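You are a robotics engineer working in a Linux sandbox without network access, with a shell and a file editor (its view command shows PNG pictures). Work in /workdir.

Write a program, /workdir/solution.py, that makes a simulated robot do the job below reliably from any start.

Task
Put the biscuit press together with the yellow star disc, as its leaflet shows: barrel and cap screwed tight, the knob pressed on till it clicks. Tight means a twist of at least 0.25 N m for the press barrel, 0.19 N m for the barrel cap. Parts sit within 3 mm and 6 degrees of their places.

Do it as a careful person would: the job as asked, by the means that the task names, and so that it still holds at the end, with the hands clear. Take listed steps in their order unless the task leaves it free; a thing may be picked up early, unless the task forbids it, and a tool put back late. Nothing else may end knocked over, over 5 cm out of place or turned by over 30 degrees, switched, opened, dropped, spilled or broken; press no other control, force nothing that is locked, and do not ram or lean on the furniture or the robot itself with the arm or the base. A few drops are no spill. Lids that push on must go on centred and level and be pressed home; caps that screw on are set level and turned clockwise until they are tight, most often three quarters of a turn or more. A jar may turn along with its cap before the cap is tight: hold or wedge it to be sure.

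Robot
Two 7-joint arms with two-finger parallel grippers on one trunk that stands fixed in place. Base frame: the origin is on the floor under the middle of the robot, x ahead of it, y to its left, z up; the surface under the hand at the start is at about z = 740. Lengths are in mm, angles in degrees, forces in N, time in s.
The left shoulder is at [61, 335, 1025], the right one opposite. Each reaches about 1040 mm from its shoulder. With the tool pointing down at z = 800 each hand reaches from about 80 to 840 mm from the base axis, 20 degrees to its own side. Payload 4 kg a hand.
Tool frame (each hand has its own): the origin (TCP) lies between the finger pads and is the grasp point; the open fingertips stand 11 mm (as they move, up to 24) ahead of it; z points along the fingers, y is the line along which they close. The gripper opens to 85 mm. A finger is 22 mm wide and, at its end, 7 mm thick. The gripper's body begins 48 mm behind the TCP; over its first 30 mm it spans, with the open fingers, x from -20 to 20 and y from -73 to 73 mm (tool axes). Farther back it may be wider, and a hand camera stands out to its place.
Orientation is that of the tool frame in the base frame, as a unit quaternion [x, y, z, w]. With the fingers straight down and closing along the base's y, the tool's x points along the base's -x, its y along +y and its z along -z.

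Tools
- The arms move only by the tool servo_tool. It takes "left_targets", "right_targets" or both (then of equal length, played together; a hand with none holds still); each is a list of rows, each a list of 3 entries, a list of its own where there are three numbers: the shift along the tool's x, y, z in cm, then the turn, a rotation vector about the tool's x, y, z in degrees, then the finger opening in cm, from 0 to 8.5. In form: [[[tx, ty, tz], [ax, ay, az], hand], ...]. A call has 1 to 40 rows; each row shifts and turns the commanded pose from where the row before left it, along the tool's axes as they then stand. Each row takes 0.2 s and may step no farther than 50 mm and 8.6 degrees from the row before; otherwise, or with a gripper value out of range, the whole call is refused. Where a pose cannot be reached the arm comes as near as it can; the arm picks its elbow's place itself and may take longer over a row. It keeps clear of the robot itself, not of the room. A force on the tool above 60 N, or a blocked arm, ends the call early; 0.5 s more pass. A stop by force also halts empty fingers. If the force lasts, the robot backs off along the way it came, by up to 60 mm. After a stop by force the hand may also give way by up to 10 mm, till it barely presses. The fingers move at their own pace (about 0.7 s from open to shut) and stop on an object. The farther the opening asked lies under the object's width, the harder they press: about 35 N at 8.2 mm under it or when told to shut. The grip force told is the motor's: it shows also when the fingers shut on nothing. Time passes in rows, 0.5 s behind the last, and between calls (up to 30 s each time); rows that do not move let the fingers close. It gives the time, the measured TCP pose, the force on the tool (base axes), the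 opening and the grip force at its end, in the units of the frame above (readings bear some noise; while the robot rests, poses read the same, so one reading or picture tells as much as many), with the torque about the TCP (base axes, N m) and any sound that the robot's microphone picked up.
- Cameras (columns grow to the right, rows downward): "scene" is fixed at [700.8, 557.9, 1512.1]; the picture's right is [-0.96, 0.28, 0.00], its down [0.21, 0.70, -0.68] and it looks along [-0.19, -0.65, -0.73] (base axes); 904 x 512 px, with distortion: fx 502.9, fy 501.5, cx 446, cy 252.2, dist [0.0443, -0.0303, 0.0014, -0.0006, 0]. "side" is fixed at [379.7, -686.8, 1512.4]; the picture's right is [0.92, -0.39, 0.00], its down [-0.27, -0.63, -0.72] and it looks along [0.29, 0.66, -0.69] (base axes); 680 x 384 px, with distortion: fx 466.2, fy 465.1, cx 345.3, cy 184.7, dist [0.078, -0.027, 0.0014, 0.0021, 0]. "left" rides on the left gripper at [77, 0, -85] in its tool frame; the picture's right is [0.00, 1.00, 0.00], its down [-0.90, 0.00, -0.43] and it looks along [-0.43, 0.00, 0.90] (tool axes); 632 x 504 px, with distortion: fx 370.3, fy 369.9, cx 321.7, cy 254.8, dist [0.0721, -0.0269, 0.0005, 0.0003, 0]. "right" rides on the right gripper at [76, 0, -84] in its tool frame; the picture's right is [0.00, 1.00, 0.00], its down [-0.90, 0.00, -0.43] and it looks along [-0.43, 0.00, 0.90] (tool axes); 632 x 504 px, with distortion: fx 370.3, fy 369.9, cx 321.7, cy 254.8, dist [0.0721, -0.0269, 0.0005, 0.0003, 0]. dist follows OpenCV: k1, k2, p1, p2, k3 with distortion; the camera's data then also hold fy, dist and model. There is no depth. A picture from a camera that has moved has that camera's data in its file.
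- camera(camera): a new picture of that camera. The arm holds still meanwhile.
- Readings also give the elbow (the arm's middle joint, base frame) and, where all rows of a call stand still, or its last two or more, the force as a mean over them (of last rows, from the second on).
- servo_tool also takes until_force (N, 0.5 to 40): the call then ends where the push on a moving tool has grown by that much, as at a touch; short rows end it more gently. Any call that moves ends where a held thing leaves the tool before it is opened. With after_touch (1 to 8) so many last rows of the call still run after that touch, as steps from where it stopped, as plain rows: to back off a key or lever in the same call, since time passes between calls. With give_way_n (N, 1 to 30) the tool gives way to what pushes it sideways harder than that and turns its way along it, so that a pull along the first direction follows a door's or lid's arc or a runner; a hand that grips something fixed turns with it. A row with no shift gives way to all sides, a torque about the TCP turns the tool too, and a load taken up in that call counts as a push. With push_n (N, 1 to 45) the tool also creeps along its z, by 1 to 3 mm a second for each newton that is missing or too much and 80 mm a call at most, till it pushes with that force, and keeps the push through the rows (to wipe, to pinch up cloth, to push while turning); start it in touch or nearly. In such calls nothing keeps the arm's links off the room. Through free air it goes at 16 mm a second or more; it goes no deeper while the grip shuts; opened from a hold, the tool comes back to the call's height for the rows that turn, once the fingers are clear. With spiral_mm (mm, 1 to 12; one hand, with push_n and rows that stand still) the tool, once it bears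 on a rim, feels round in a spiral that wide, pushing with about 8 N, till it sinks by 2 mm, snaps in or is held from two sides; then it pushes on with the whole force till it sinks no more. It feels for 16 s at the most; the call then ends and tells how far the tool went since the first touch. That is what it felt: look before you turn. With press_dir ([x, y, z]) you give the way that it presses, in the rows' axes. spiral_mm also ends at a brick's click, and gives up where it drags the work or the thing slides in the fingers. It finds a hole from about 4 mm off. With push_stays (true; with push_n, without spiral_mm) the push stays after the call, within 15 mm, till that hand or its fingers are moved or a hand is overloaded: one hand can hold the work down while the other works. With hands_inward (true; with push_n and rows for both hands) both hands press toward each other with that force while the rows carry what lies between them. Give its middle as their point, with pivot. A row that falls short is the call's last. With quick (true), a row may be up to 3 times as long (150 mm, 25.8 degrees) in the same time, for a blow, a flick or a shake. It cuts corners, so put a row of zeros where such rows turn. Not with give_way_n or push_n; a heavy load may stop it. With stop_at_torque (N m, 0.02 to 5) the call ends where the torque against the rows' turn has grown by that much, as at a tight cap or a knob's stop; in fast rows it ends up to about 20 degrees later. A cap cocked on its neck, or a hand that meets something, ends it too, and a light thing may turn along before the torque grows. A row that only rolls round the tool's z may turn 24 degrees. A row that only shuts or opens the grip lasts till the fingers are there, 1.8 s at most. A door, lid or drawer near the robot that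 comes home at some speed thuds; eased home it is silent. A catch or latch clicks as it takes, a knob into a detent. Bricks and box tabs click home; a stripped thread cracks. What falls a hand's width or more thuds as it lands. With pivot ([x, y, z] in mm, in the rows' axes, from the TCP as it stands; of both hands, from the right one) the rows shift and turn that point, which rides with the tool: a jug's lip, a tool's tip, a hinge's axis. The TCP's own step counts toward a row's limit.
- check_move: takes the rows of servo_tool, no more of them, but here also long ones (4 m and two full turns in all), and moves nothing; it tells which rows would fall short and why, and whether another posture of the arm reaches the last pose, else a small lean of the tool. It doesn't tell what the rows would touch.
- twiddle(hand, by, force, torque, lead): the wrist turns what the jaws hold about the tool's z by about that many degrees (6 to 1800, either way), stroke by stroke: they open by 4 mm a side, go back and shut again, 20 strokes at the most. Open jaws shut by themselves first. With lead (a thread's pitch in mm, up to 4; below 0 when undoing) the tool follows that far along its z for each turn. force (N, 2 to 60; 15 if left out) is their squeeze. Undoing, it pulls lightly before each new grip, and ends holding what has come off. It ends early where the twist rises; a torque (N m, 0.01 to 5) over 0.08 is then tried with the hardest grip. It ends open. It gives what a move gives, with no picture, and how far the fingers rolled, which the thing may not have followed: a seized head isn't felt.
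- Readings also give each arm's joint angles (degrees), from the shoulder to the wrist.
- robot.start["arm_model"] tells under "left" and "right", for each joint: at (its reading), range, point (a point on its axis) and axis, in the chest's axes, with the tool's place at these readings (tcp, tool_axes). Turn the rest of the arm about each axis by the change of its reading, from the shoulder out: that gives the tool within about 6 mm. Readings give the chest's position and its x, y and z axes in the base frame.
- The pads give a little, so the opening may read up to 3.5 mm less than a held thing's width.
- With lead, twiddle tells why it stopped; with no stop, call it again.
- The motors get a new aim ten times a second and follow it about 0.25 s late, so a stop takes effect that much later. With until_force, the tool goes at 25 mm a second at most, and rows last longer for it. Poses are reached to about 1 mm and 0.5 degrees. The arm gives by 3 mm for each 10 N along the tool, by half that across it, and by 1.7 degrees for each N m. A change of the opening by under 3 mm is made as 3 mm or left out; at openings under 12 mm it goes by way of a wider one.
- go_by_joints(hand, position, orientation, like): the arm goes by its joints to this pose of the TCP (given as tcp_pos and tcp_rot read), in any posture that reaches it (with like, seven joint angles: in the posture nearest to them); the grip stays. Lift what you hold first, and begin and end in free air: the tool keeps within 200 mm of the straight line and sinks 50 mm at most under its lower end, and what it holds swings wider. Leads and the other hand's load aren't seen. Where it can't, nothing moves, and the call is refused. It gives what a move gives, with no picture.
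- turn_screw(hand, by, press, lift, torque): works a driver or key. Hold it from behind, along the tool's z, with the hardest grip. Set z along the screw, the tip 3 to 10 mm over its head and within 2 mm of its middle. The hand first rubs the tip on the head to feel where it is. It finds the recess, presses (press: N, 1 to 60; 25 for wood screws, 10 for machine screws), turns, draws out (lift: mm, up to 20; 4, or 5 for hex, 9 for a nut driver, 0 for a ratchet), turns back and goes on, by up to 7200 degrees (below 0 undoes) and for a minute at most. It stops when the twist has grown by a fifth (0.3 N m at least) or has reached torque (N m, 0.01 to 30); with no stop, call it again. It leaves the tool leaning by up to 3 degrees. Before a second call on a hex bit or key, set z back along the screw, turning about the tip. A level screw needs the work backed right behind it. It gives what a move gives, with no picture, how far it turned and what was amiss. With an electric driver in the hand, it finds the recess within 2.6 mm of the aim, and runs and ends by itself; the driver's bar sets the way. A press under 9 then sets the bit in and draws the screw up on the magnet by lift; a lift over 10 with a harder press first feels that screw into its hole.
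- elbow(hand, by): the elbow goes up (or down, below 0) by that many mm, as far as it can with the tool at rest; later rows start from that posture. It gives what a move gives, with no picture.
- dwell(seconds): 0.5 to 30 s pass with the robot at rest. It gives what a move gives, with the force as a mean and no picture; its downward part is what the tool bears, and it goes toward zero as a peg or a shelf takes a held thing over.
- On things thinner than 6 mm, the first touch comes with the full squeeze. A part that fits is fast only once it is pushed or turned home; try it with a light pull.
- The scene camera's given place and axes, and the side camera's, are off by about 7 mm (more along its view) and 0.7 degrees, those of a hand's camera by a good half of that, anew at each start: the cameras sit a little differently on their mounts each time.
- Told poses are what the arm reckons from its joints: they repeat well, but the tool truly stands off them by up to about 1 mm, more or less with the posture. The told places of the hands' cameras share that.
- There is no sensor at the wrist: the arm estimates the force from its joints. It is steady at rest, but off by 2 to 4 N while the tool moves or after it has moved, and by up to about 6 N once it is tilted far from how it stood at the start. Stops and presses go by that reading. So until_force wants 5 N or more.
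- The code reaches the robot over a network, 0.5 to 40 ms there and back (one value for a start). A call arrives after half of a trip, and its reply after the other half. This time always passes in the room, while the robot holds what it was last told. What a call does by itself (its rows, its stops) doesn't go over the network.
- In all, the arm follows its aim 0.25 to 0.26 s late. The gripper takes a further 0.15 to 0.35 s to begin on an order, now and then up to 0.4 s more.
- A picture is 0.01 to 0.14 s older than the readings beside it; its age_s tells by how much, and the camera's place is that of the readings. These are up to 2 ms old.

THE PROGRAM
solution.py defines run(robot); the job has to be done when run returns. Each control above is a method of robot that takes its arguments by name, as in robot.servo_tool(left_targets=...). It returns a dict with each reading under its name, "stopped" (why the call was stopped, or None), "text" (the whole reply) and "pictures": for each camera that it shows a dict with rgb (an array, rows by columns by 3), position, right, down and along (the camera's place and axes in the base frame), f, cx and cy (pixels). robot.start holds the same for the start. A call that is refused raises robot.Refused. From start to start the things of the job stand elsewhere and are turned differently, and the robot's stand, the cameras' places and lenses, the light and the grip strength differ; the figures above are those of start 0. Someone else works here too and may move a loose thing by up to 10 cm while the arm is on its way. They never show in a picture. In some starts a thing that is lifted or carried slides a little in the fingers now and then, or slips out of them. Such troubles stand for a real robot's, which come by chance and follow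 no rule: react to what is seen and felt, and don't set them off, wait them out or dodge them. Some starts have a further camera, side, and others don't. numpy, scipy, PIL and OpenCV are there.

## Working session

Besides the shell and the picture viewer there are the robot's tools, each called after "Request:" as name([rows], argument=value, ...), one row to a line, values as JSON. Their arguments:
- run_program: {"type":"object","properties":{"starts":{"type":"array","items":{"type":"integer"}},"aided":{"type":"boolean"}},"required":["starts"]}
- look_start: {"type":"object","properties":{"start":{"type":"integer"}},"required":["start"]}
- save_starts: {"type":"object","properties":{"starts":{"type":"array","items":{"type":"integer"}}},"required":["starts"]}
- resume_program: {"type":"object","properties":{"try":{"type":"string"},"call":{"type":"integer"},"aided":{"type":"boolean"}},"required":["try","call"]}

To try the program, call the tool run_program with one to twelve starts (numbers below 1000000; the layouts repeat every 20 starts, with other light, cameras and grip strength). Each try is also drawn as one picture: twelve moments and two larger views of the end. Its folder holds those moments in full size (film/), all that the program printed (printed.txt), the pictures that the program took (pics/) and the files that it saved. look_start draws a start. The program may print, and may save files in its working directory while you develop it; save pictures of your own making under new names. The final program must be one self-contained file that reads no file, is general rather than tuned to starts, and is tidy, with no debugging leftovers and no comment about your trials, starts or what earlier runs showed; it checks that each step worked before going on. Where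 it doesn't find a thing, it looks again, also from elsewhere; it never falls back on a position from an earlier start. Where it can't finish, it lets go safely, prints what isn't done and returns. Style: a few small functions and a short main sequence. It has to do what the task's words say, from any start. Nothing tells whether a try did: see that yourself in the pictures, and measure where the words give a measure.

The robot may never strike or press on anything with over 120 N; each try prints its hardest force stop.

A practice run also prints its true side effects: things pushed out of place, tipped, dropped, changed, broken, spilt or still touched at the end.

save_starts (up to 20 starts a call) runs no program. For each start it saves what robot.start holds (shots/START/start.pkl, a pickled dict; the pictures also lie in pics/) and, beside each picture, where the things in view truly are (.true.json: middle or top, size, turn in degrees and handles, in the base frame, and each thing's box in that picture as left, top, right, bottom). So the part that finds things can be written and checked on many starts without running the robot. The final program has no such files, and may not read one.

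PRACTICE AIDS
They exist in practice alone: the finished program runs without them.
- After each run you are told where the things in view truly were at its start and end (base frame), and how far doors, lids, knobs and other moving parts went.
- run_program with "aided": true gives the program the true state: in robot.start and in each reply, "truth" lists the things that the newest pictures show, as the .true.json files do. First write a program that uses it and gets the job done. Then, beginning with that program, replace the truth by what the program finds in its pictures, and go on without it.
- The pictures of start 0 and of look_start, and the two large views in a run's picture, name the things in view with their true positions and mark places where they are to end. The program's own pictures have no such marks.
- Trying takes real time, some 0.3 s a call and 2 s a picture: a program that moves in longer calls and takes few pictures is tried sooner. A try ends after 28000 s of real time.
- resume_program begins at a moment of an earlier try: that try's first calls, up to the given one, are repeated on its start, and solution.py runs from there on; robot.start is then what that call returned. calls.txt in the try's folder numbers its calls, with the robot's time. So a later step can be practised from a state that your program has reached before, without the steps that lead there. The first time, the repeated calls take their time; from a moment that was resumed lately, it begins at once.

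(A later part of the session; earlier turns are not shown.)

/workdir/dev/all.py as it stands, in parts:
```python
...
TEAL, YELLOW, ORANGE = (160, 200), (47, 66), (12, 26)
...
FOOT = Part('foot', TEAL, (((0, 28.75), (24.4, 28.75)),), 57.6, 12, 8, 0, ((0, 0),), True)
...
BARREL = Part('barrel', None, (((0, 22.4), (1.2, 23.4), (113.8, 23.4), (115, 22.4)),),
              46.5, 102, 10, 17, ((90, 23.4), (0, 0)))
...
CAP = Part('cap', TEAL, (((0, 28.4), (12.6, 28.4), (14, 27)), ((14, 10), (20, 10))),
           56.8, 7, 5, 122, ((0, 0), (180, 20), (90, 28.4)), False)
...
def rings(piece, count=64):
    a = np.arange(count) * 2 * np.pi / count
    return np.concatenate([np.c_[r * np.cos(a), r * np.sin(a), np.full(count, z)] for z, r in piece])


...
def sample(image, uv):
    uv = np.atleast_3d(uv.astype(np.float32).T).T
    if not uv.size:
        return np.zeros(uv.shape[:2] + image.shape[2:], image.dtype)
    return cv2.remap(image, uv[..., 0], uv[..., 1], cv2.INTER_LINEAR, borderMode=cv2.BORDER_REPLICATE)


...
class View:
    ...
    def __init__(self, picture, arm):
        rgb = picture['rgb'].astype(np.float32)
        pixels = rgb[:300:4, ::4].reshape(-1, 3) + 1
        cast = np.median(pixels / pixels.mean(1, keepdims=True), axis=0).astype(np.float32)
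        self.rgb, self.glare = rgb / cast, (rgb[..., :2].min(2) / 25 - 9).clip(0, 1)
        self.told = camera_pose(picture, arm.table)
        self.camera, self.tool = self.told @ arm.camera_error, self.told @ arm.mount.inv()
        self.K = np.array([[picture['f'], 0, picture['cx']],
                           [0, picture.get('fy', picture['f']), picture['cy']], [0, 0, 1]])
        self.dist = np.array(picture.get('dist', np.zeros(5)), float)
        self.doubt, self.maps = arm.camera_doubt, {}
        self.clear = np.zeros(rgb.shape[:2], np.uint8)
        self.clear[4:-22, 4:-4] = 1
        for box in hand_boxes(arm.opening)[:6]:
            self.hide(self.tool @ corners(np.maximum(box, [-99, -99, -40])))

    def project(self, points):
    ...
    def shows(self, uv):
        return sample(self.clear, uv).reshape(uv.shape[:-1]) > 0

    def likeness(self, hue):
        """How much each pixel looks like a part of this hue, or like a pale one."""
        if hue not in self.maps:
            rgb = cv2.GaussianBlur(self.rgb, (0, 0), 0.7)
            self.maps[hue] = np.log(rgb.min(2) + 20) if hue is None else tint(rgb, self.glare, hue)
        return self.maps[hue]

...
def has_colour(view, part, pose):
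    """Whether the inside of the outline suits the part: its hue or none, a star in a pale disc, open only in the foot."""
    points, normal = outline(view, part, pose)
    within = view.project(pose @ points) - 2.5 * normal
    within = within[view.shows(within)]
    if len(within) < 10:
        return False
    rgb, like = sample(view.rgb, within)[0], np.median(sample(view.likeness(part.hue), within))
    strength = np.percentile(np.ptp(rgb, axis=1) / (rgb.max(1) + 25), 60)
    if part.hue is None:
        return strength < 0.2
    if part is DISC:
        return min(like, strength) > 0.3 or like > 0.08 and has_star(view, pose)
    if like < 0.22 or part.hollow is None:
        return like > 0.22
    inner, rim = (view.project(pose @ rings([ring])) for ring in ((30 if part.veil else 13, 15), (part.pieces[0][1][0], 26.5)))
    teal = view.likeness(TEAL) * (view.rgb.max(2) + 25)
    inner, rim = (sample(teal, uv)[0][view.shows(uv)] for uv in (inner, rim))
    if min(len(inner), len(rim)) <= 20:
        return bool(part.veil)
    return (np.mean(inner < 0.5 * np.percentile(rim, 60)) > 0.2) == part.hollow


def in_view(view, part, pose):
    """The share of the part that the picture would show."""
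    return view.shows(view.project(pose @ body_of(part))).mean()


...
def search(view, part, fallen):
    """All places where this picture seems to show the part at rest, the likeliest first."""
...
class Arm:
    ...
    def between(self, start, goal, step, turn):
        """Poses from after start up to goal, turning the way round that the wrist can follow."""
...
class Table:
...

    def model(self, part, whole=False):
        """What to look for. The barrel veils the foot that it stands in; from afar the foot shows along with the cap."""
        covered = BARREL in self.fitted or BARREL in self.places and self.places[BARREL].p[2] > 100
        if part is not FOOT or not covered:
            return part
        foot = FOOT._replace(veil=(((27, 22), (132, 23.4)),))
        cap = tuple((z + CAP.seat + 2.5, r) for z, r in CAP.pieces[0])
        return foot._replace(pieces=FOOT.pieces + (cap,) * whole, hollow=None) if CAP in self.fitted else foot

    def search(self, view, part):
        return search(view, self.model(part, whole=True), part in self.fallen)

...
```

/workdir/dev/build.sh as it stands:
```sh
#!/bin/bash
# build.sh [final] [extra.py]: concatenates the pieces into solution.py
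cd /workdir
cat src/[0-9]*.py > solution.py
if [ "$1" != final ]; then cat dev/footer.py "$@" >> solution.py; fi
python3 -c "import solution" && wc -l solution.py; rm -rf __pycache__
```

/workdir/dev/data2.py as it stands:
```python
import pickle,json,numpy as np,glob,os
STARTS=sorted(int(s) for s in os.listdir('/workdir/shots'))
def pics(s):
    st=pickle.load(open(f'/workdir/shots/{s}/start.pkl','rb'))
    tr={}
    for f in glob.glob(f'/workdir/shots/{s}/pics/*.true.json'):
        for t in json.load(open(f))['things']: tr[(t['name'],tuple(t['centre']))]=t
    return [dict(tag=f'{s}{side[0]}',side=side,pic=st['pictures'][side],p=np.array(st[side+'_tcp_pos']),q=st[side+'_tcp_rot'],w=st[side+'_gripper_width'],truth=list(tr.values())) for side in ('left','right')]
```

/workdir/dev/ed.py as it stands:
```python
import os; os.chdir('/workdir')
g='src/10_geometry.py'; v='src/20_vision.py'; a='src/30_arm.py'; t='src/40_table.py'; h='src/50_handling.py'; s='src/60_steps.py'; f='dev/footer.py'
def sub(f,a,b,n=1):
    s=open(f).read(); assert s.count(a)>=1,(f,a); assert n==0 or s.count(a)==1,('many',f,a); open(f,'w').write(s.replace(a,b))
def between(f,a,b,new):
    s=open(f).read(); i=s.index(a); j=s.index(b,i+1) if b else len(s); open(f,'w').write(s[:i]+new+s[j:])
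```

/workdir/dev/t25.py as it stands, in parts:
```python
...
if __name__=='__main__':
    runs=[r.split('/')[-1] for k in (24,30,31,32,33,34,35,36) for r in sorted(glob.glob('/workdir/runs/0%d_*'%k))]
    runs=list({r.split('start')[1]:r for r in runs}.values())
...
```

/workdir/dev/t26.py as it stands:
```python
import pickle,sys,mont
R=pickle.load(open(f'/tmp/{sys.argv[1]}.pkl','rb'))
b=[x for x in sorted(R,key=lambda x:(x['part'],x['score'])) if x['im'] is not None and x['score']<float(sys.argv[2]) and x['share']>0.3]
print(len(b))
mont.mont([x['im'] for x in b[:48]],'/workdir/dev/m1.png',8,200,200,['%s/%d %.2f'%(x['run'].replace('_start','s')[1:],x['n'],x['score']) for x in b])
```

```bash
cd /workdir/dev; export OMP_NUM_THREADS=1 OPENBLAS_NUM_THREADS=1; sed -i 's/(24,30,31,32,33,34,35,36)/(24,30,31,32,33,34,35,36,43,44,45)/' t25.py; python3 t25.py e0; python3 - <<'E'
from ed import *
sub(v,'''        self.rgb, self.glare = rgb / cast, (rgb[..., :2].min(2) / 25 - 9).clip(0, 1)''','''        self.rgb, self.glare = np.minimum(rgb / cast, 255 / cast.max()), (rgb[..., :2].min(2) / 25 - 9).clip(0, 1)''')
E
python3 t25.py e1; python3 t26.py e1 0.6
```

```text
barrel       n  114 <.3   0 <.6   1 <.7   3 <.8   5 mean 0.959 err [1.15 2.23 3.22]
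cap          n  202 <.3   0 <.6   0 <.7   0 <.8   5 mean 0.976 err [1.21 1.95 3.11]
foot         n  169 <.3   5 <.6   5 <.7   5 <.8   6 mean 0.961 err [1.1  1.87 2.72]
knob         n  213 <.3   0 <.6   1 <.7   2 <.8   3 mean 0.976 err [1.34 2.27 3.26]
plunger      n   97 <.3   0 <.6   0 <.7   4 <.8  23 mean 0.854 err [1.26 2.38 3.93]
press        n  369 <.3   2 <.6   2 <.7   2 <.8   6 mean 0.956 err [1.17 1.97 2.56]
yellow disc  n   79 <.3   0 <.6   0 <.7   0 <.8   0 mean 0.951 err [1.11 1.8  2.64]
barrel       n  114 <.3   0 <.6   1 <.7   3 <.8   5 mean 0.960 err [1.15 2.21 3.22]
cap          n  202 <.3   0 <.6   0 <.7   0 <.8   5 mean 0.976 err [1.21 1.95 3.11]
foot         n  169 <.3   5 <.6   5 <.7   5 <.8   6 mean 0.960 err [1.1  1.9  2.72]
knob         n  213 <.3   0 <.6   1 <.7   2 <.8   3 mean 0.976 err [1.34 2.27 3.26]
plunger      n   97 <.3   0 <.6   0 <.7   4 <.8  23 mean 0.854 err [1.27 2.39 3.93]
press        n  369 <.3   1 <.6   1 <.7   1 <.8   7 mean 0.953 err [1.16 1.98 2.56]
yellow disc  n   79 <.3   0 <.6   0 <.7   0 <.8   0 mean 0.951 err [1.1  1.8  2.64]
8
```

View /workdir/dev/m1.png

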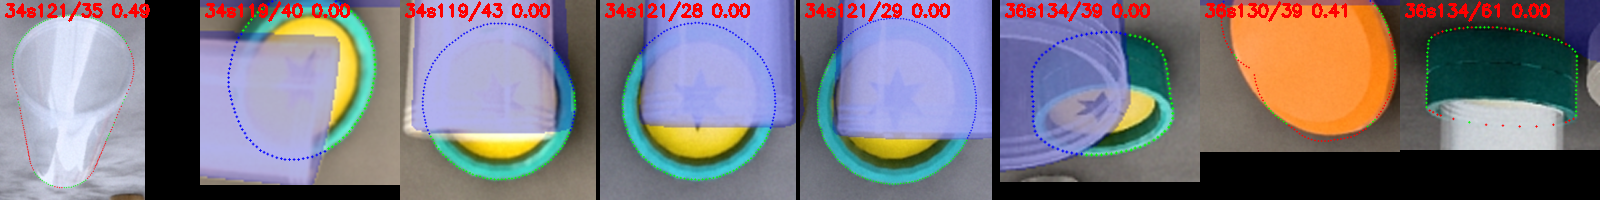

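```bash
cd /workdir/dev; export OMP_NUM_THREADS=1 OPENBLAS_NUM_THREADS=1; python3 - <<'E'
from ed import *
between(t,'''    def model(self, part, whole=False):''','''    def search(self, view, part):''','''    def model(self, part, anywhere=False):
        """What to look for. The barrel veils the foot that it stands in; a wide search takes a fitted cap along."""
        changes = {} if anywhere or part.hollow is None else {'hollow': None}
        if part is FOOT and (BARREL in self.fitted or BARREL in self.places and self.places[BARREL].p[2] > 100):
            changes['veil'] = (((27, 22), (132, 23.4)),)
        if part is FOOT and CAP in self.fitted and anywhere:
            changes.update(hollow=None, pieces=FOOT.pieces + (tuple((z + CAP.seat + 2.5, r) for z, r in CAP.pieces[0]),))
        return part._replace(**changes) if changes else part

''')
sub(t,'whole=True','anywhere=True',0)
between(v,'''    inner, rim = (view.project''','''def in_view''','''    inner, rim = (view.project(pose @ rings([ring])) for ring in ((30 if part.veil else 13, 15), (part.pieces[0][1][0], 26.5)))
    teal = view.likeness(TEAL) * (view.rgb.max(2) + 25)
    inner, rim, wall = (sample(teal, uv)[0][view.shows(uv)] for uv in (inner, rim, within))
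    if min(len(inner), len(rim)) <= 20:
        return bool(part.veil)
    full = max(np.percentile(rim, 60), np.median(wall) * bool(part.veil))
    return (np.mean(inner < 0.5 * full) > 0.2) == part.hollow


''')
E
grep -n "whole" *.py ../src/*.py | grep -v "^all.py" | head; python3 t25.py e2;  cat t21.py
```

```text
../src/60_steps.py:168:    """Turns the part till it stops, then on in small steps till the holding hand feels the whole twist."""
barrel       n  114 <.3   0 <.6   1 <.7   3 <.8   5 mean 0.960 err [1.15 2.21 3.22]
cap          n  202 <.3   0 <.6   0 <.7   0 <.8   5 mean 0.976 err [1.21 1.95 3.11]
foot         n  169 <.3   0 <.6   0 <.7   0 <.8   1 mean 0.990 err [1.1  1.91 2.87]
knob         n  213 <.3   0 <.6   1 <.7   2 <.8   3 mean 0.976 err [1.34 2.27 3.26]
plunger      n   97 <.3   0 <.6   0 <.7   4 <.8  23 mean 0.854 err [1.27 2.39 3.93]
press        n  369 <.3   0 <.6   0 <.7   0 <.8   6 mean 0.956 err [1.17 1.98 2.56]
yellow disc  n   79 <.3   0 <.6   0 <.7   0 <.8   0 mean 0.951 err [1.1  1.8  2.64]
# scores of true and false sights per part on all saved starts -> pickle
from load import *
from data2 import *
import time,pickle,sys
from multiprocessing import Pool
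which=[p for p in PARTS if p.name.split()[-1] in sys.argv[2:]] or PARTS
def job(s):
    rows=[]
    for e in pics(s):
        v=view_of(e)
        for part in which:
            t=truth_of(e['truth'],part)
            if not t: continue
            c=np.array(t['centre'])-UP*740
            R=spin(UP*t['yaw'])@spin(Y*t['tilt']); tp=Pose(c-R[:,2]*height_of(part)/2,R)
            o=outline(v,part,tp)[0]
            vis=v.shows(v.project(tp@o)).mean() if len(o) else 0
            ss=search(v,part,False)
            hit=[s for s in ss if np.linalg.norm((middle_of(part,s.pose)-c)[:2])<15]; miss=[s for s in ss if s not in hit]
            hs=max([s.score for s in hit],default=0); ms=max([s.score for s in miss],default=0)
            rows.append(dict(tag=e['tag'],part=part.name,vis=vis,hs=hs,ms=ms,
              low=overlay(v,[(part,hit[0].pose if hit else tp)],25,3) if vis>0.7 and hs<0.7 else None,
              false=overlay(v,[(part,miss[0].pose)],25,3) if ms>0.55 else None))
    return rows
if __name__=='__main__':
    t0=time.time()
    with Pool(2) as p: R=sum(p.map(job,STARTS,chunksize=2),[])
    pickle.dump(R,open(f'/tmp/{sys.argv[1]}.pkl','wb')); print(time.time()-t0)
    for part in which:
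        r=[x for x in R if x['part']==part.name]; tr=np.sort([x['hs'] for x in r if x['vis']>0.7])
        print(part.name,'n',len(tr),'<.3:',(tr<.3).sum(),'<.68:',(tr<.68).sum(),'<.8:',(tr<.8).sum(),'false',np.sort([x['ms'] for x in r])[-10:])
```

```bash
cd /workdir; dev/build.sh
```

```text
1481 solution.py
```

Request:
run_program(starts=[143,144,145,146,147,148,149,150,151,152,153,154], aided=true)

```text
start 143: the program ran to its end; ended at 877 s after 525 calls; force stops 0; side effects: none; picture: runs/046_start143/film.png
truly, at the start (base frame, mm): biscuit press foot middle [668.0, -209.0, 752.0], turned 10.0 degrees; yellow star disc middle [599.0, -376.0, 761.0], turned 71.0 degrees; press plunger middle [671.0, -125.0, 813.0], turned 48.0 degrees; press barrel middle [637.0, 103.0, 763.0], turned -17.0 degrees; barrel cap middle [756.0, -211.0, 750.0], turned 110.0 degrees; plunger knob middle [519.0, -75.0, 754.0], turned 37.0 degrees; pressing block middle [580.0, 285.0, 752.0], turned 90.0 degrees; pink flower disc middle [526.0, -350.0, 761.0], turned 71.0 degrees; pressing block middle [670.0, 285.0, 752.0], turned 90.0 degrees; disc rest middle [599.0, -376.0, 749.0], turned 161.0 degrees; green clover disc middle [673.0, -402.0, 761.0], turned 71.0 degrees; strainer plate middle [590.0, 390.0, 748.0], turned 90.0 degrees; thrust collar middle [755.0, 285.0, 744.0], turned 90.0 degrees; pressing plate middle [710.0, 390.0, 753.0], turned 90.0 degrees; carton leaflet middle [936.0, 80.0, 873.0], turned 90.0 degrees
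truly, at the end (base frame, mm): biscuit press foot middle [418.0, 16.0, 752.0], turned 94.0 degrees; yellow star disc middle [418.0, 17.0, 754.0], turned 163.0 degrees; press plunger middle [417.0, 17.0, 830.0], turned 71.0 degrees; press barrel middle [418.0, 16.0, 814.0], turned 113.0 degrees; barrel cap middle [418.0, 16.0, 872.0], turned 60.0 degrees; plunger knob middle [417.0, 17.0, 909.0], turned 1.0 degrees; pink flower disc middle [526.0, -350.0, 761.0], turned 71.0 degrees; strainer plate middle [590.0, 390.0, 748.0], turned 90.0 degrees; disc rest middle [599.0, -376.0, 749.0], turned 161.0 degrees; green clover disc middle [673.0, -402.0, 761.0], turned 71.0 degrees; pressing block middle [580.0, 285.0, 752.0], turned 90.0 degrees; pressing plate middle [710.0, 390.0, 753.0], turned 90.0 degrees; pressing block middle [670.0, 285.0, 752.0], turned 90.0 degrees
Trouble: the foot slipped out of the fingers.
Trouble: the barrel does not meet the thread, so its other end goes down.
Trouble: the cap slipped out of the fingers.
Trouble: the knob slipped out of the fingers.
Trouble: the knob slipped out of the fingers.
Trouble: the knob slipped out of the fingers.
The press is put together.
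t=877 calls=525 views=79 cpu=59

start 144: the program ran to its end; ended at 625 s after 354 calls; force stops 0; side effects: none; picture: runs/046_start144/film.png
truly, at the start (base frame, mm): biscuit press foot middle [548.0, 57.0, 752.0], turned -12.0 degrees; yellow star disc middle [724.0, -247.0, 761.0], turned 89.0 degrees; press plunger middle [583.0, -164.0, 813.0], turned -11.0 degrees; press barrel middle [794.0, -111.0, 763.0], turned 96.0 degrees; barrel cap middle [697.0, -60.0, 750.0], turned -38.0 degrees; plunger knob middle [771.0, 234.0, 754.0], turned 5.0 degrees; pink flower disc middle [646.0, -246.0, 761.0], turned 89.0 degrees; pressing block middle [580.0, 385.0, 752.0], turned 90.0 degrees; disc rest middle [724.0, -247.0, 749.0], turned 179.0 degrees; pressing block middle [670.0, 385.0, 752.0], turned 90.0 degrees; green clover disc middle [802.0, -248.0, 761.0], turned 89.0 degrees; thrust collar middle [755.0, 385.0, 744.0], turned 90.0 degrees; strainer plate middle [590.0, 490.0, 748.0], turned 90.0 degrees
truly, at the end (base frame, mm): biscuit press foot middle [485.0, -4.0, 752.0], turned -53.0 degrees; yellow star disc middle [484.0, -3.0, 754.0], turned -8.0 degrees; press plunger middle [485.0, -4.0, 830.0], turned 3.0 degrees; press barrel middle [485.0, -4.0, 814.0], turned -119.0 degrees; barrel cap middle [485.0, -4.0, 872.0], turned 6.0 degrees; plunger knob middle [485.0, -4.0, 909.0], turned 92.0 degrees; strainer plate middle [590.0, 490.0, 748.0], turned 90.0 degrees; pressing block middle [580.0, 385.0, 752.0], turned 90.0 degrees; pressing block middle [670.0, 385.0, 752.0], turned 90.0 degrees; pressing plate middle [710.0, 490.0, 753.0], turned 90.0 degrees; pink flower disc middle [646.0, -246.0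, 761.0], turned 89.0 degrees; thrust collar middle [755.0, 385.0, 744.0], turned 90.0 degrees
truly, parts that move: brown carton front top flap turns from 90 (shut) to 0 (open) degrees: 0 at the start, 0 to 0 on the way, 0 at the end; brown carton left top flap turns from 90 (shut) to 0 (open) degrees: 0 at the start, 0 to 0 on the way, 0 at the end; brown carton back top flap turns from 90 (shut) to 0 (open) degrees: 0 at the start, 0 to 0 on the way, 0 at the end
Trouble: the foot does not lie as it did.
Trouble: the yellow disc slipped out of the fingers.
The press is put together.
t=625 calls=354 views=50 cpu=34

start 145: the program ran to its end; ended at 807 s after 457 calls; force stops 0; side effects: none; picture: runs/046_start145/film.png
truly, at the start (base frame, mm): biscuit press foot middle [638.0, -73.0, 752.0], turned -77.0 degrees; yellow star disc middle [694.0, -295.0, 761.0], turned 78.0 degrees; press plunger middle [778.0, 93.0, 813.0], turned -135.0 degrees; press barrel middle [494.0, -139.0, 763.0], turned -30.0 degrees; barrel cap middle [479.0, -22.0, 750.0], turned -105.0 degrees; plunger knob middle [733.0, -197.0, 754.0], turned -58.0 degrees; pink flower disc middle [618.0, -279.0, 761.0], turned 78.0 degrees; disc rest middle [694.0, -295.0, 749.0], turned 168.0 degrees; pressing block middle [580.0, 335.0, 752.0], turned 90.0 degrees; green clover disc middle [770.0, -312.0, 761.0], turned 78.0 degrees; pressing block middle [670.0, 335.0, 752.0], turned 90.0 degrees; strainer plate middle [590.0, 440.0, 748.0], turned 90.0 degrees
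truly, at the end (base frame, mm): biscuit press foot middle [594.0, 32.0, 752.0], turned -64.0 degrees; yellow star disc middle [593.0, 32.0, 754.0], turned 101.0 degrees; press plunger middle [594.0, 33.0, 830.0], turned -179.0 degrees; press barrel middle [594.0, 32.0, 814.0], turned 100.0 degrees; barrel cap middle [594.0, 32.0, 872.0], turned -82.0 degrees; plunger knob middle [594.0, 33.0, 909.0], turned -73.0 degrees; strainer plate middle [590.0, 440.0, 748.0], turned 90.0 degrees; pressing block middle [580.0, 335.0, 752.0], turned 90.0 degrees; pink flower disc middle [618.0, -279.0, 761.0], turned 78.0 degrees; pressing plate middle [710.0, 440.0, 753.0], turned 90.0 degrees; pressing block middle [670.0, 335.0, 752.0], turned 90.0 degrees; disc rest middle [694.0, -295.0, 749.0], turned 168.0 degrees; thrust collar middle [755.0, 335.0, 744.0], turned 90.0 degrees
Trouble: the barrel slipped out of the fingers.
Trouble: the barrel slipped out of the fingers.
Trouble: the barrel does not meet the thread, so its other end goes down.
Trouble: the barrel slipped out of the fingers.
The press is put together.
t=807 calls=457 views=65 cpu=65

start 146: the program ran to its end; ended at 667 s after 367 calls; force stops 0; side effects: none; picture: runs/046_start146/film.png
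truly, at the start (base frame, mm): biscuit press foot middle [609.0, 11.0, 752.0], turned 109.0 degrees; yellow star disc middle [620.0, -213.0, 761.0], turned 122.0 degrees; press plunger middle [497.0, -17.0, 813.0], turned 99.0 degrees; press barrel middle [746.0, -57.0, 763.0], turned -68.0 degrees; barrel cap middle [523.0, 157.0, 750.0], turned 176.0 degrees; plunger knob middle [630.0, -62.0, 754.0], turned -98.0 degrees; pressing block middle [530.0, 335.0, 752.0], turned 90.0 degrees; pressing block middle [620.0, 335.0, 752.0], turned 90.0 degrees; pink flower disc middle [554.0, -254.0, 761.0], turned 122.0 degrees; disc rest middle [620.0, -213.0, 749.0], turned -148.0 degrees; strainer plate middle [540.0, 440.0, 748.0], turned 90.0 degrees; thrust collar middle [705.0, 335.0, 744.0], turned 90.0 degrees; green clover disc middle [686.0, -172.0, 761.0], turned 122.0 degrees; pressing plate middle [660.0, 440.0, 753.0], turned 90.0 degrees
truly, at the end (base frame, mm): biscuit press foot middle [603.0, 30.0, 752.0], turned 100.0 degrees; yellow star disc middle [603.0, 30.0, 754.0], turned 175.0 degrees; press plunger middle [603.0, 29.0, 830.0], turned 126.0 degrees; press barrel middle [603.0, 30.0, 814.0], turned 41.0 degrees; barrel cap middle [603.0, 30.0, 872.0], turned 160.0 degrees; plunger knob middle [603.0, 29.0, 909.0], turned -93.0 degrees; strainer plate middle [540.0, 440.0, 748.0], turned 90.0 degrees; pressing block middle [530.0, 335.0, 752.0], turned 90.0 degrees; pressing plate middle [660.0, 440.0, 753.0], turned 90.0 degrees; pressing block middle [620.0, 335.0, 752.0], turned 90.0 degrees; pink flower disc middle [554.0, -254.0, 761.0], turned 122.0 degrees; thrust collar middle [705.0, 335.0, 744.0], turned 90.0 degrees; disc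 rest middle [620.0, -213.0, 749.0], turned -148.0 degrees
Trouble: the barrel does not meet the thread, so its other end goes down.
The press is put together.
t=667 calls=367 views=52 cpu=35

start 147: the program ran to its end; ended at 618 s after 352 calls; force stops 0; side effects: none; picture: runs/046_start147/film.png
truly, at the start (base frame, mm): biscuit press foot middle [646.0, 32.0, 752.0], turned -57.0 degrees; yellow star disc middle [575.0, -251.0, 761.0], turned 55.0 degrees; press plunger middle [736.0, -235.0, 813.0], turned 30.0 degrees; press barrel middle [529.0, -52.0, 763.0], turned -63.0 degrees; barrel cap middle [667.0, -97.0, 750.0], turned 63.0 degrees; plunger knob middle [748.0, 9.0, 754.0], turned -46.0 degrees; pink flower disc middle [512.0, -206.0, 761.0], turned 55.0 degrees; disc rest middle [575.0, -251.0, 749.0], turned 145.0 degrees; green clover disc middle [639.0, -297.0, 761.0], turned 55.0 degrees; pressing block middle [580.0, 335.0, 752.0], turned 90.0 degrees; pressing block middle [670.0, 335.0, 752.0], turned 90.0 degrees
truly, at the end (base frame, mm): biscuit press foot middle [400.0, 36.0, 752.0], turned 19.0 degrees; yellow star disc middle [400.0, 36.0, 754.0], turned 135.0 degrees; press plunger middle [401.0, 35.0, 830.0], turned 105.0 degrees; press barrel middle [400.0, 36.0, 814.0], turned 128.0 degrees; barrel cap middle [400.0, 36.0, 872.0], turned 89.0 degrees; plunger knob middle [401.0, 35.0, 909.0], turned -143.0 degrees; strainer plate middle [590.0, 440.0, 748.0], turned 90.0 degrees; pressing block middle [580.0, 335.0, 752.0], turned 90.0 degrees; green clover disc middle [639.0, -297.0, 761.0], turned 55.0 degrees; pressing plate middle [710.0, 440.0, 753.0], turned 90.0 degrees; pressing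 block middle [670.0, 335.0, 752.0], turned 90.0 degrees; disc rest middle [575.0, -251.0, 749.0], turned 145.0 degrees; pink flower disc middle [512.0, -206.0, 761.0], turned 55.0 degrees; thrust collar middle [755.0, 335.0, 744.0], turned 90.0 degrees
Trouble: the foot slipped out of the fingers.
The press is put together.
t=618 calls=352 views=49 cpu=28

start 148: the program ran to its end; ended at 712 s after 395 calls; force stops 0; side effects: none; picture: runs/046_start148/film.png
truly, at the start (base frame, mm): biscuit press foot middle [583.0, 69.0, 752.0], turned 6.0 degrees; yellow star disc middle [715.0, -208.0, 761.0], turned 107.0 degrees; press plunger middle [645.0, -14.0, 813.0], turned 159.0 degrees; press barrel middle [734.0, 23.0, 763.0], turned -91.0 degrees; barrel cap middle [512.0, -65.0, 750.0], turned 158.0 degrees; plunger knob middle [723.0, -79.0, 754.0], turned -128.0 degrees; pink flower disc middle [641.0, -232.0, 761.0], turned 107.0 degrees; pressing block middle [580.0, 435.0, 752.0], turned 90.0 degrees; disc rest middle [715.0, -208.0, 749.0], turned -163.0 degrees; pressing block middle [670.0, 435.0, 752.0], turned 90.0 degrees; green clover disc middle [790.0, -185.0, 761.0], turned 107.0 degrees; strainer plate middle [590.0, 540.0, 748.0], turned 90.0 degrees; thrust collar middle [755.0, 435.0, 744.0], turned 90.0 degrees
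truly, at the end (base frame, mm): biscuit press foot middle [431.0, 59.0, 752.0], turned 85.0 degrees; yellow star disc middle [431.0, 60.0, 754.0], turned -118.0 degrees; press plunger middle [431.0, 60.0, 830.0], turned 176.0 degrees; press barrel middle [431.0, 59.0, 814.0], turned -131.0 degrees; barrel cap middle [431.0, 59.0, 872.0], turned -168.0 degrees; plunger knob middle [431.0, 60.0, 909.0], turned 147.0 degrees; pressing block middle [580.0, 435.0, 752.0], turned 90.0 degrees; strainer plate middle [590.0, 540.0, 748.0], turned 90.0 degrees; pressing block middle [670.0, 435.0, 752.0], turned 90.0 degrees; pressing plate middle [710.0, 540.0, 753.0], turned 90.0 degrees; thrust collar middle [755.0, 435.0, 744.0], turned 90.0 degrees; pink flower disc middle [641.0, -232.0, 761.0], turned 107.0 degrees
Trouble: the views of the foot do not agree.
Trouble: the barrel does not meet the thread, so its other end goes down.
The press is put together.
t=712 calls=395 views=60 cpu=40

start 149: the program ran to its end; ended at 636 s after 342 calls; force stops 0; side effects: none; picture: runs/046_start149/film.png
truly, at the start (base frame, mm): biscuit press foot middle [739.0, 147.0, 752.0], turned 110.0 degrees; yellow star disc middle [596.0, -280.0, 761.0], turned 77.0 degrees; press plunger middle [772.0, -140.0, 813.0], turned -14.0 degrees; press barrel middle [679.0, -17.0, 763.0], turned 60.0 degrees; barrel cap middle [539.0, 118.0, 750.0], turned -151.0 degrees; plunger knob middle [531.0, 32.0, 754.0], turned 149.0 degrees; pink flower disc middle [520.0, -262.0, 761.0], turned 77.0 degrees; disc rest middle [596.0, -280.0, 749.0], turned 167.0 degrees; pressing block middle [580.0, 335.0, 752.0], turned 90.0 degrees; green clover disc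 middle [672.0, -298.0, 761.0], turned 77.0 degrees; pressing block middle [670.0, 335.0, 752.0], turned 90.0 degrees; strainer plate middle [590.0, 440.0, 748.0], turned 90.0 degrees; thrust collar middle [755.0, 335.0, 744.0], turned 90.0 degrees; pressing plate middle [710.0, 440.0, 753.0], turned 90.0 degrees
truly, at the end (base frame, mm): biscuit press foot middle [400.0, -48.0, 752.0], turned -140.0 degrees; yellow star disc middle [401.0, -48.0, 754.0], turned 120.0 degrees; press plunger middle [400.0, -48.0, 830.0], turned -80.0 degrees; press barrel middle [400.0, -48.0, 814.0], turned -93.0 degrees; barrel cap middle [400.0, -48.0, 872.0], turned -158.0 degrees; plunger knob middle [400.0, -48.0, 909.0], turned 140.0 degrees; strainer plate middle [590.0, 440.0, 748.0], turned 90.0 degrees; pressing block middle [580.0, 335.0, 752.0], turned 90.0 degrees; pink flower disc middle [520.0, -262.0, 761.0], turned 77.0 degrees; disc rest middle [596.0, -280.0, 749.0], turned 167.0 degrees; pressing plate middle [710.0, 440.0, 753.0], turned 90.0 degrees; pressing block middle [670.0, 335.0, 752.0], turned 90.0 degrees; green clover disc middle [672.0, -298.0, 761.0], turned 77.0 degrees; thrust collar middle [755.0, 335.0, 744.0], turned 90.0 degrees
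truly, parts that move: brown carton front top flap turns from 90 (shut) to 0 (open) degrees: 0 at the start, 0 to 0 on the way, 0 at the end; brown carton left top flap turns from 90 (shut) to 0 (open) degrees: 0 at the start, 0 to 0 on the way, 0 at the end
The press is put together.
t=636 calls=342 views=48 cpu=49

start 150: the program ran to its end; ended at 715 s after 388 calls; force stops 0; side effects: none; picture: runs/046_start150/film.png
truly, at the start (base frame, mm): biscuit press foot middle [622.0, -110.0, 752.0], turned -165.0 degrees; yellow star disc middle [657.0, -386.0, 761.0], turned 101.0 degrees; press plunger middle [754.0, -38.0, 813.0], turned -16.0 degrees; press barrel middle [583.0, -243.0, 763.0], turned -18.0 degrees; barrel cap middle [611.0, 68.0, 750.0], turned -96.0 degrees; plunger knob middle [699.0, -167.0, 754.0], turned -148.0 degrees; pink flower disc middle [580.0, -401.0, 761.0], turned 101.0 degrees; disc rest middle [657.0, -386.0, 749.0], turned -169.0 degrees; green clover disc middle [733.0, -371.0, 761.0], turned 101.0 degrees; pressing block middle [580.0, 235.0, 752.0], turned 90.0 degrees; strainer plate middle [590.0, 340.0, 748.0], turned 90.0 degrees; pressing block middle [670.0, 235.0, 752.0], turned 90.0 degrees; pressing plate middle [710.0, 340.0, 753.0], turned 90.0 degrees; thrust collar middle [755.0, 235.0, 744.0], turned 90.0 degrees; biscuit press leaflet middle [912.0, -446.0, 873.0], turned -89.0 degrees
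truly, at the end (base frame, mm): biscuit press foot middle [459.0, -1.0, 752.0], turned -106.0 degrees; yellow star disc middle [460.0, 0.0, 754.0], turned 149.0 degrees; press plunger middle [459.0, -1.0, 830.0], turned -133.0 degrees; press barrel middle [459.0, -1.0, 814.0], turned 124.0 degrees; barrel cap middle [459.0, -1.0, 872.0], turned -112.0 degrees; plunger knob middle [459.0, -1.0, 909.0], turned -123.0 degrees; pink flower disc middle [580.0, -401.0, 761.0], turned 101.0 degrees; strainer plate middle [590.0, 340.0, 748.0], turned 90.0 degrees; disc rest middle [657.0, -386.0, 749.0], turned -169.0 degrees; pressing block middle [580.0, 235.0, 752.0], turned 90.0 degrees; green clover disc middle [733.0, -371.0, 761.0], turned 101.0 degrees; pressing plate middle [710.0, 340.0, 753.0], turned 90.0 degrees; pressing block middle [670.0, 235.0, 752.0], turned 90.0 degrees
Trouble: the barrel does not meet the thread, so its other end goes down.
The press is put together.
t=715 calls=388 views=55 cpu=56

start 151: the program ran to its end; ended at 582 s after 318 calls; force stops 0; side effects: none; picture: runs/046_start151/film.png
truly, at the start (base frame, mm): biscuit press foot middle [642.0, -32.0, 752.0], turned -14.0 degrees; yellow star disc middle [522.0, -308.0, 761.0], turned 66.0 degrees; press plunger middle [723.0, 11.0, 813.0], turned 103.0 degrees; press barrel middle [440.0, -138.0, 763.0], turned -31.0 degrees; barrel cap middle [644.0, 69.0, 750.0], turned -82.0 degrees; plunger knob middle [700.0, -238.0, 754.0], turned 106.0 degrees; pink flower disc middle [450.0, -277.0, 761.0], turned 66.0 degrees; disc rest middle [522.0, -308.0, 749.0], turned 156.0 degrees; green clover disc middle [593.0, -339.0, 761.0], turned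 66.0 degrees; pressing block middle [530.0, 285.0, 752.0], turned 90.0 degrees; pressing block middle [620.0, 285.0, 752.0], turned 90.0 degrees; strainer plate middle [540.0, 390.0, 748.0], turned 90.0 degrees
truly, at the end (base frame, mm): biscuit press foot middle [493.0, -10.0, 752.0], turned -32.0 degrees; yellow star disc middle [493.0, -9.0, 754.0], turned 107.0 degrees; press plunger middle [493.0, -10.0, 830.0], turned 39.0 degrees; press barrel middle [493.0, -10.0, 814.0], turned 121.0 degrees; barrel cap middle [493.0, -10.0, 872.0], turned -98.0 degrees; plunger knob middle [493.0, -10.0, 909.0], turned 118.0 degrees; strainer plate middle [540.0, 390.0, 748.0], turned 90.0 degrees; green clover disc middle [593.0, -339.0, 761.0], turned 66.0 degrees; pink flower disc middle [450.0, -277.0, 761.0], turned 66.0 degrees; disc rest middle [522.0, -308.0, 749.0], turned 156.0 degrees; pressing block middle [530.0, 285.0, 752.0], turned 90.0 degrees; pressing plate middle [660.0, 390.0, 753.0], turned 90.0 degrees; pressing block middle [620.0, 285.0, 752.0], turned 90.0 degrees; thrust collar middle [705.0, 285.0, 744.0], turned 90.0 degrees
truly, parts that move: brown carton back top flap turns from 90 (shut) to 0 (open) degrees: 0 at the start, 0 to 0 on the way, 0 at the end
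The press is put together.
t=582 calls=318 views=47 cpu=32

start 152: the program ran to its end; ended at 704 s after 386 calls; force stops 0; side effects: none; picture: runs/046_start152/film.png
truly, at the start (base frame, mm): biscuit press foot middle [506.0, -210.0, 752.0], turned -87.0 degrees; yellow star disc middle [625.0, -125.0, 761.0], turned 90.0 degrees; press plunger middle [579.0, 195.0, 813.0], turned -123.0 degrees; press barrel middle [700.0, 246.0, 763.0], turned 168.0 degrees; barrel cap middle [702.0, 72.0, 750.0], turned 155.0 degrees; plunger knob middle [558.0, 94.0, 754.0], turned -96.0 degrees; pink flower disc middle [547.0, -125.0, 761.0], turned 90.0 degrees; disc rest middle [625.0, -125.0, 749.0], turned -180.0 degrees; green clover disc middle [703.0, -125.0, 761.0], turned 90.0 degrees; pressing block middle [530.0, 485.0, 752.0], turned 90.0 degrees; pressing block middle [620.0, 485.0, 752.0], turned 90.0 degrees; carton leaflet middle [886.0, 280.0, 873.0], turned 90.0 degrees; biscuit press leaflet middle [873.0, -193.0, 873.0], turned -86.0 degrees; thrust collar middle [705.0, 485.0, 744.0], turned 90.0 degrees
truly, at the end (base frame, mm): biscuit press foot middle [398.0, 34.0, 752.0], turned -46.0 degrees; yellow star disc middle [399.0, 33.0, 754.0], turned 110.0 degrees; press plunger middle [397.0, 34.0, 830.0], turned -158.0 degrees; press barrel middle [398.0, 34.0, 814.0], turned -92.0 degrees; barrel cap middle [398.0, 34.0, 872.0], turned 61.0 degrees; plunger knob middle [397.0, 34.0, 909.0], turned -111.0 degrees; pressing block middle [530.0, 485.0, 752.0], turned 90.0 degrees; strainer plate middle [540.0, 590.0, 748.0], turned 90.0 degrees; thrust collar middle [705.0, 485.0, 744.0], turned 90.0 degrees
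truly, parts that move: brown carton back top flap turns from 90 (shut) to 0 (open) degrees: 0 at the start, 0 to 0 on the way, 0 at the end; brown carton front top flap turns from 90 (shut) to 0 (open) degrees: 0 at the start, 0 to 0 on the way, 0 at the end; brown carton left top flap turns from 90 (shut) to 0 (open) degrees: 0 at the start, 0 to 0 on the way, 0 at the end
Trouble: the barrel does not meet the thread, so its other end goes down.
The press is put together.
t=704 calls=386 views=54 cpu=56

start 153: the program ran to its end; ended at 859 s after 506 calls; force stops 0; side effects: none; picture: runs/046_start153/film.png
truly, at the start (base frame, mm): biscuit press foot middle [547.0, -154.0, 752.0], turned -142.0 degrees; yellow star disc middle [531.0, -261.0, 761.0], turned 102.0 degrees; press plunger middle [628.0, 115.0, 813.0], turned -107.0 degrees; press barrel middle [625.0, 218.0, 763.0], turned -23.0 degrees; barrel cap middle [377.0, -114.0, 750.0], turned -88.0 degrees; plunger knob middle [692.0, -45.0, 754.0], turned -115.0 degrees; pink flower disc middle [455.0, -277.0, 761.0], turned 102.0 degrees; disc rest middle [531.0, -261.0, 749.0], turned -168.0 degrees; green clover disc middle [607.0, -245.0, 761.0], turned 102.0 degrees; pressing block middle [530.0, 385.0, 752.0], turned 90.0 degrees; biscuit press leaflet middle [874.0, -263.0, 873.0], turned -91.0 degrees; pressing block middle [620.0, 385.0, 752.0], turned 90.0 degrees
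truly, at the end (base frame, mm): biscuit press foot middle [483.0, -3.0, 752.0], turned -150.0 degrees; yellow star disc middle [484.0, -2.0, 754.0], turned 172.0 degrees; press plunger middle [483.0, -3.0, 830.0], turned -117.0 degrees; press barrel middle [483.0, -3.0, 814.0], turned 83.0 degrees; barrel cap middle [483.0, -3.0, 872.0], turned -64.0 degrees; plunger knob middle [483.0, -3.0, 909.0], turned 112.0 degrees; strainer plate middle [540.0, 490.0, 748.0], turned 90.0 degrees; pressing block middle [530.0, 385.0, 752.0], turned 90.0 degrees; pink flower disc middle [455.0, -277.0, 761.0], turned 102.0 degrees; pressing block middle [620.0, 385.0, 752.0], turned 90.0 degrees; pressing plate middle [660.0, 490.0, 753.0], turned 90.0 degrees; disc rest middle [531.0, -261.0, 749.0], turned -168.0 degrees; green clover disc middle [607.0, -245.0, 761.0], turned 102.0 degrees; thrust collar middle [705.0, 385.0, 744.0], turned 90.0 degrees
truly, parts that move: brown carton front top flap turns from 90 (shut) to 0 (open) degrees: 0 at the start, 0 to 0 on the way, 0 at the end; brown carton back top flap turns from 90 (shut) to 0 (open) degrees: 0 at the start, 0 to 0 on the way, 0 at the end; brown carton left top flap turns from 90 (shut) to 0 (open) degrees: 0 at the start, 0 to 0 on the way, 0 at the end
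Trouble: the barrel does not meet the thread, so its other end goes down.
Trouble: the knob is not in the press.
Trouble: the knob does not lie as it did.
The press is put together.
t=859 calls=506 views=65 cpu=49

start 154: the program ran to its end; ended at 831 s after 473 calls; force stops 0; side effects: none; picture: runs/046_start154/film.png
truly, at the start (base frame, mm): biscuit press foot middle [672.0, 91.0, 752.0], turned -158.0 degrees; yellow star disc middle [620.0, -234.0, 761.0], turned 96.0 degrees; press plunger middle [572.0, 49.0, 813.0], turned 110.0 degrees; press barrel middle [353.0, 21.0, 763.0], turned -169.0 degrees; barrel cap middle [686.0, -122.0, 750.0], turned -62.0 degrees; plunger knob middle [468.0, 126.0, 754.0], turned 40.0 degrees; pink flower disc middle [543.0, -241.0, 761.0], turned 96.0 degrees; disc rest middle [620.0, -234.0, 749.0], turned -174.0 degrees; pressing block middle [530.0, 385.0, 752.0], turned 90.0 degrees; green clover disc middle [698.0, -226.0, 761.0], turned 96.0 degrees; pressing block middle [620.0, 385.0, 752.0], turned 90.0 degrees; thrust collar middle [705.0, 385.0, 744.0], turned 90.0 degrees; strainer plate middle [540.0, 490.0, 748.0], turned 90.0 degrees; biscuit press leaflet middle [859.0, -271.0, 873.0], turned -94.0 degrees; pressing plate middle [660.0, 490.0, 753.0], turned 90.0 degrees
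truly, at the end (base frame, mm): biscuit press foot middle [485.0, -24.0, 752.0], turned -174.0 degrees; yellow star disc middle [486.0, -25.0, 754.0], turned -169.0 degrees; press plunger middle [486.0, -24.0, 830.0], turned 95.0 degrees; press barrel middle [485.0, -24.0, 814.0], turned 50.0 degrees; barrel cap middle [485.0, -24.0, 872.0], turned 2.0 degrees; plunger knob middle [486.0, -24.0, 909.0], turned 20.0 degrees; strainer plate middle [540.0, 490.0, 748.0], turned 90.0 degrees; pressing block middle [530.0, 385.0, 752.0], turned 90.0 degrees; pressing block middle [620.0, 385.0, 752.0], turned 90.0 degrees; pressing plate middle [660.0, 490.0, 753.0], turned 90.0 degrees; pink flower disc middle [543.0, -241.0, 761.0], turned 96.0 degrees; thrust collar middle [705.0, 385.0, 744.0], turned 90.0 degrees; disc rest middle [620.0, -234.0, 749.0], turned -174.0 degrees
Trouble: the barrel does not meet the thread, so its other end goes down.
Trouble: the barrel is not between the fingers.
Trouble: the cap does not lie as it did.
The press is put together.
t=832 calls=473 views=64 cpu=61
```

```bash
cd /workdir; ls runs | tail -3; cat dev/sum.py | head -40; python3 dev/sum.py 046 2>&1 | cut -c1-220 | head -60
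```

```text
046_start152
046_start153
046_start154
import sys,re,glob,numpy as np
for f in sorted(glob.glob('/workdir/runs/%s*/log.txt'%sys.argv[1])):
    L=open(f).read().split('\n'); J=[];flips=0;last={}
    for l in L:
        m=re.search(r'\. ([LR]) .* J \[([^\]]*)\]',l)
        if m:
            j=np.array(m[2].split(),float); J.append(j)
            if j[5]<0 and last.get(m[1],1)>0: flips+=1
            last[m[1]]=j[5] or 1
    J=np.array(J[2:])
    print(f.split('/')[-2],'flips',flips,'minJ6 %d maxJ3 %d maxJ7 %d'%(J[:,5].min(),abs(J[:,2]).max(),abs(J[:,6]).max()),'goj',sum('go_by' in l for l in L)-2,'checks',sum(' check ' in l for l in L),'stops',sum('passed its limit' in l or 'blocked' in l for l in L), 'hops',sum(1 for l in L if 'thud' in l))
    for l in L:
        if 'TROUBLE' in l or 'REFUSED' in l or 'passed its limit' in l or 'blocked' in l or 'thud' in l or 'LOST' in l: print('    ',re.sub(' +',' ',l)[:110] if 'thud' not in l else l[:14]+' thud')
046_start143 flips 0 minJ6 28 maxJ3 75 maxJ7 153 goj 0 checks 0 stops 0 hops 1
      76.7 c31 TROUBLE in set_down the foot slipped out of the fingers
      76.7 c31 = lose LOST foot [ 595. -145.3 0. ]
      227.9 c141 TROUBLE in fit_part the barrel does not meet the thread, so its other end goes down
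      484.6 c283 TROUBLE in insert the cap slipped out of the fingers
      484.6 c283 = lose LOST cap [ 674. -149.1 0. ]
      685.7 c390    thud
      685.7 c390 TROUBLE in insert the knob slipped out of the fingers
      685.7 c390 = lose LOST knob [485.8 -17.5 0. ]
      721.0 c414 TROUBLE in set_down the knob slipped out of the fingers
      721.0 c414 = lose LOST knob [549.2 16. 0. ]
      758.6 c437 TROUBLE in set_down the knob slipped out of the fingers
      758.6 c437 = lose LOST knob [600.1 1.1 0. ]
046_start144 flips 0 minJ6 27 maxJ3 76 maxJ7 165 goj 0 checks 0 stops 0 hops 0
      65.1 c26 TROUBLE in pick the foot does not lie as it did
      138.9 c82 TROUBLE in pick the yellow disc slipped out of the fingers
      138.9 c82 = lose LOST yellow disc [ 723.4 -248.1 0. ]
046_start145 flips 0 minJ6 29 maxJ3 78 maxJ7 143 goj 0 checks 5 stops 0 hops 1
      160.5 c99 TROUBLE in insert the barrel slipped out of the fingers
      160.5 c99 = lose LOST barrel [567.6 123.4 0. ]
      245.2 c145 TROUBLE in insert the barrel slipped out of the fingers
      245.2 c145 = lose LOST barrel [551.7 -96.2 0. ]
      303.2 c185 TROUBLE in fit_part the barrel does not meet the thread, so its other end goes down
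      327.8 c199    thud
      327.8 c199 TROUBLE in set_down the barrel slipped out of the fingers
      327.8 c199 = lose LOST barrel [440.3 139.6 0. ]
046_start146 flips 0 minJ6 30 maxJ3 67 maxJ7 140 goj 0 checks 0 stops 0 hops 0
      199.2 c121 TROUBLE in fit_part the barrel does not meet the thread, so its other end goes down
046_start147 flips 0 minJ6 25 maxJ3 74 maxJ7 150 goj 0 checks 0 stops 0 hops 0
      67.0 c31 TROUBLE in set_down the foot slipped out of the fingers
      67.0 c31 = lose LOST foot [400.5 79.7 0. ]
046_start148 flips 0 minJ6 33 maxJ3 70 maxJ7 148 goj 0 checks 0 stops 0 hops 0
      104.4 c54 TROUBLE in calibrate the views of the foot do not agree
      261.8 c160 TROUBLE in fit_part the barrel does not meet the thread, so its other end goes down
046_start149 flips 0 minJ6 10 maxJ3 62 maxJ7 151 goj 0 checks 0 stops 0 hops 0
046_start150 flips 0 minJ6 27 maxJ3 62 maxJ7 156 goj 0 checks 0 stops 0 hops 0
      250.8 c142 TROUBLE in fit_part the barrel does not meet the thread, so its other end goes down
046_start151 flips 0 minJ6 23 maxJ3 60 maxJ7 144 goj 0 checks 0 stops 0 hops 0
046_start152 flips 0 minJ6 14 maxJ3 78 maxJ7 142 goj 0 checks 0 stops 0 hops 0
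      246.8 c142 TROUBLE in fit_part the barrel does not meet the thread, so its other end goes down
046_start153 flips 0 minJ6 27 maxJ3 67 maxJ7 150 goj 0 checks 0 stops 0 hops 1
      203.7 c119 TROUBLE in fit_part the barrel does not meet the thread, so its other end goes down
      705.0 c402    thud
      718.5 c412 = lose LOST knob [483.5 -1.4 0. ]
      718.5 c412 TROUBLE in fit_part the knob is not in the press
      748.7 c428 TROUBLE in pick the knob does not lie as it did
046_start154 flips 0 minJ6 37 maxJ3 72 maxJ7 157 goj 0 checks 5 stops 0 hops 0
      238.5 c137 TROUBLE in fit_part the barrel does not meet the thread, so its other end goes down
      276.7 c164 TROUBLE in pick the barrel is not between the fingers
      602.2 c348 TROUBLE in pick the cap does not lie as it did
```

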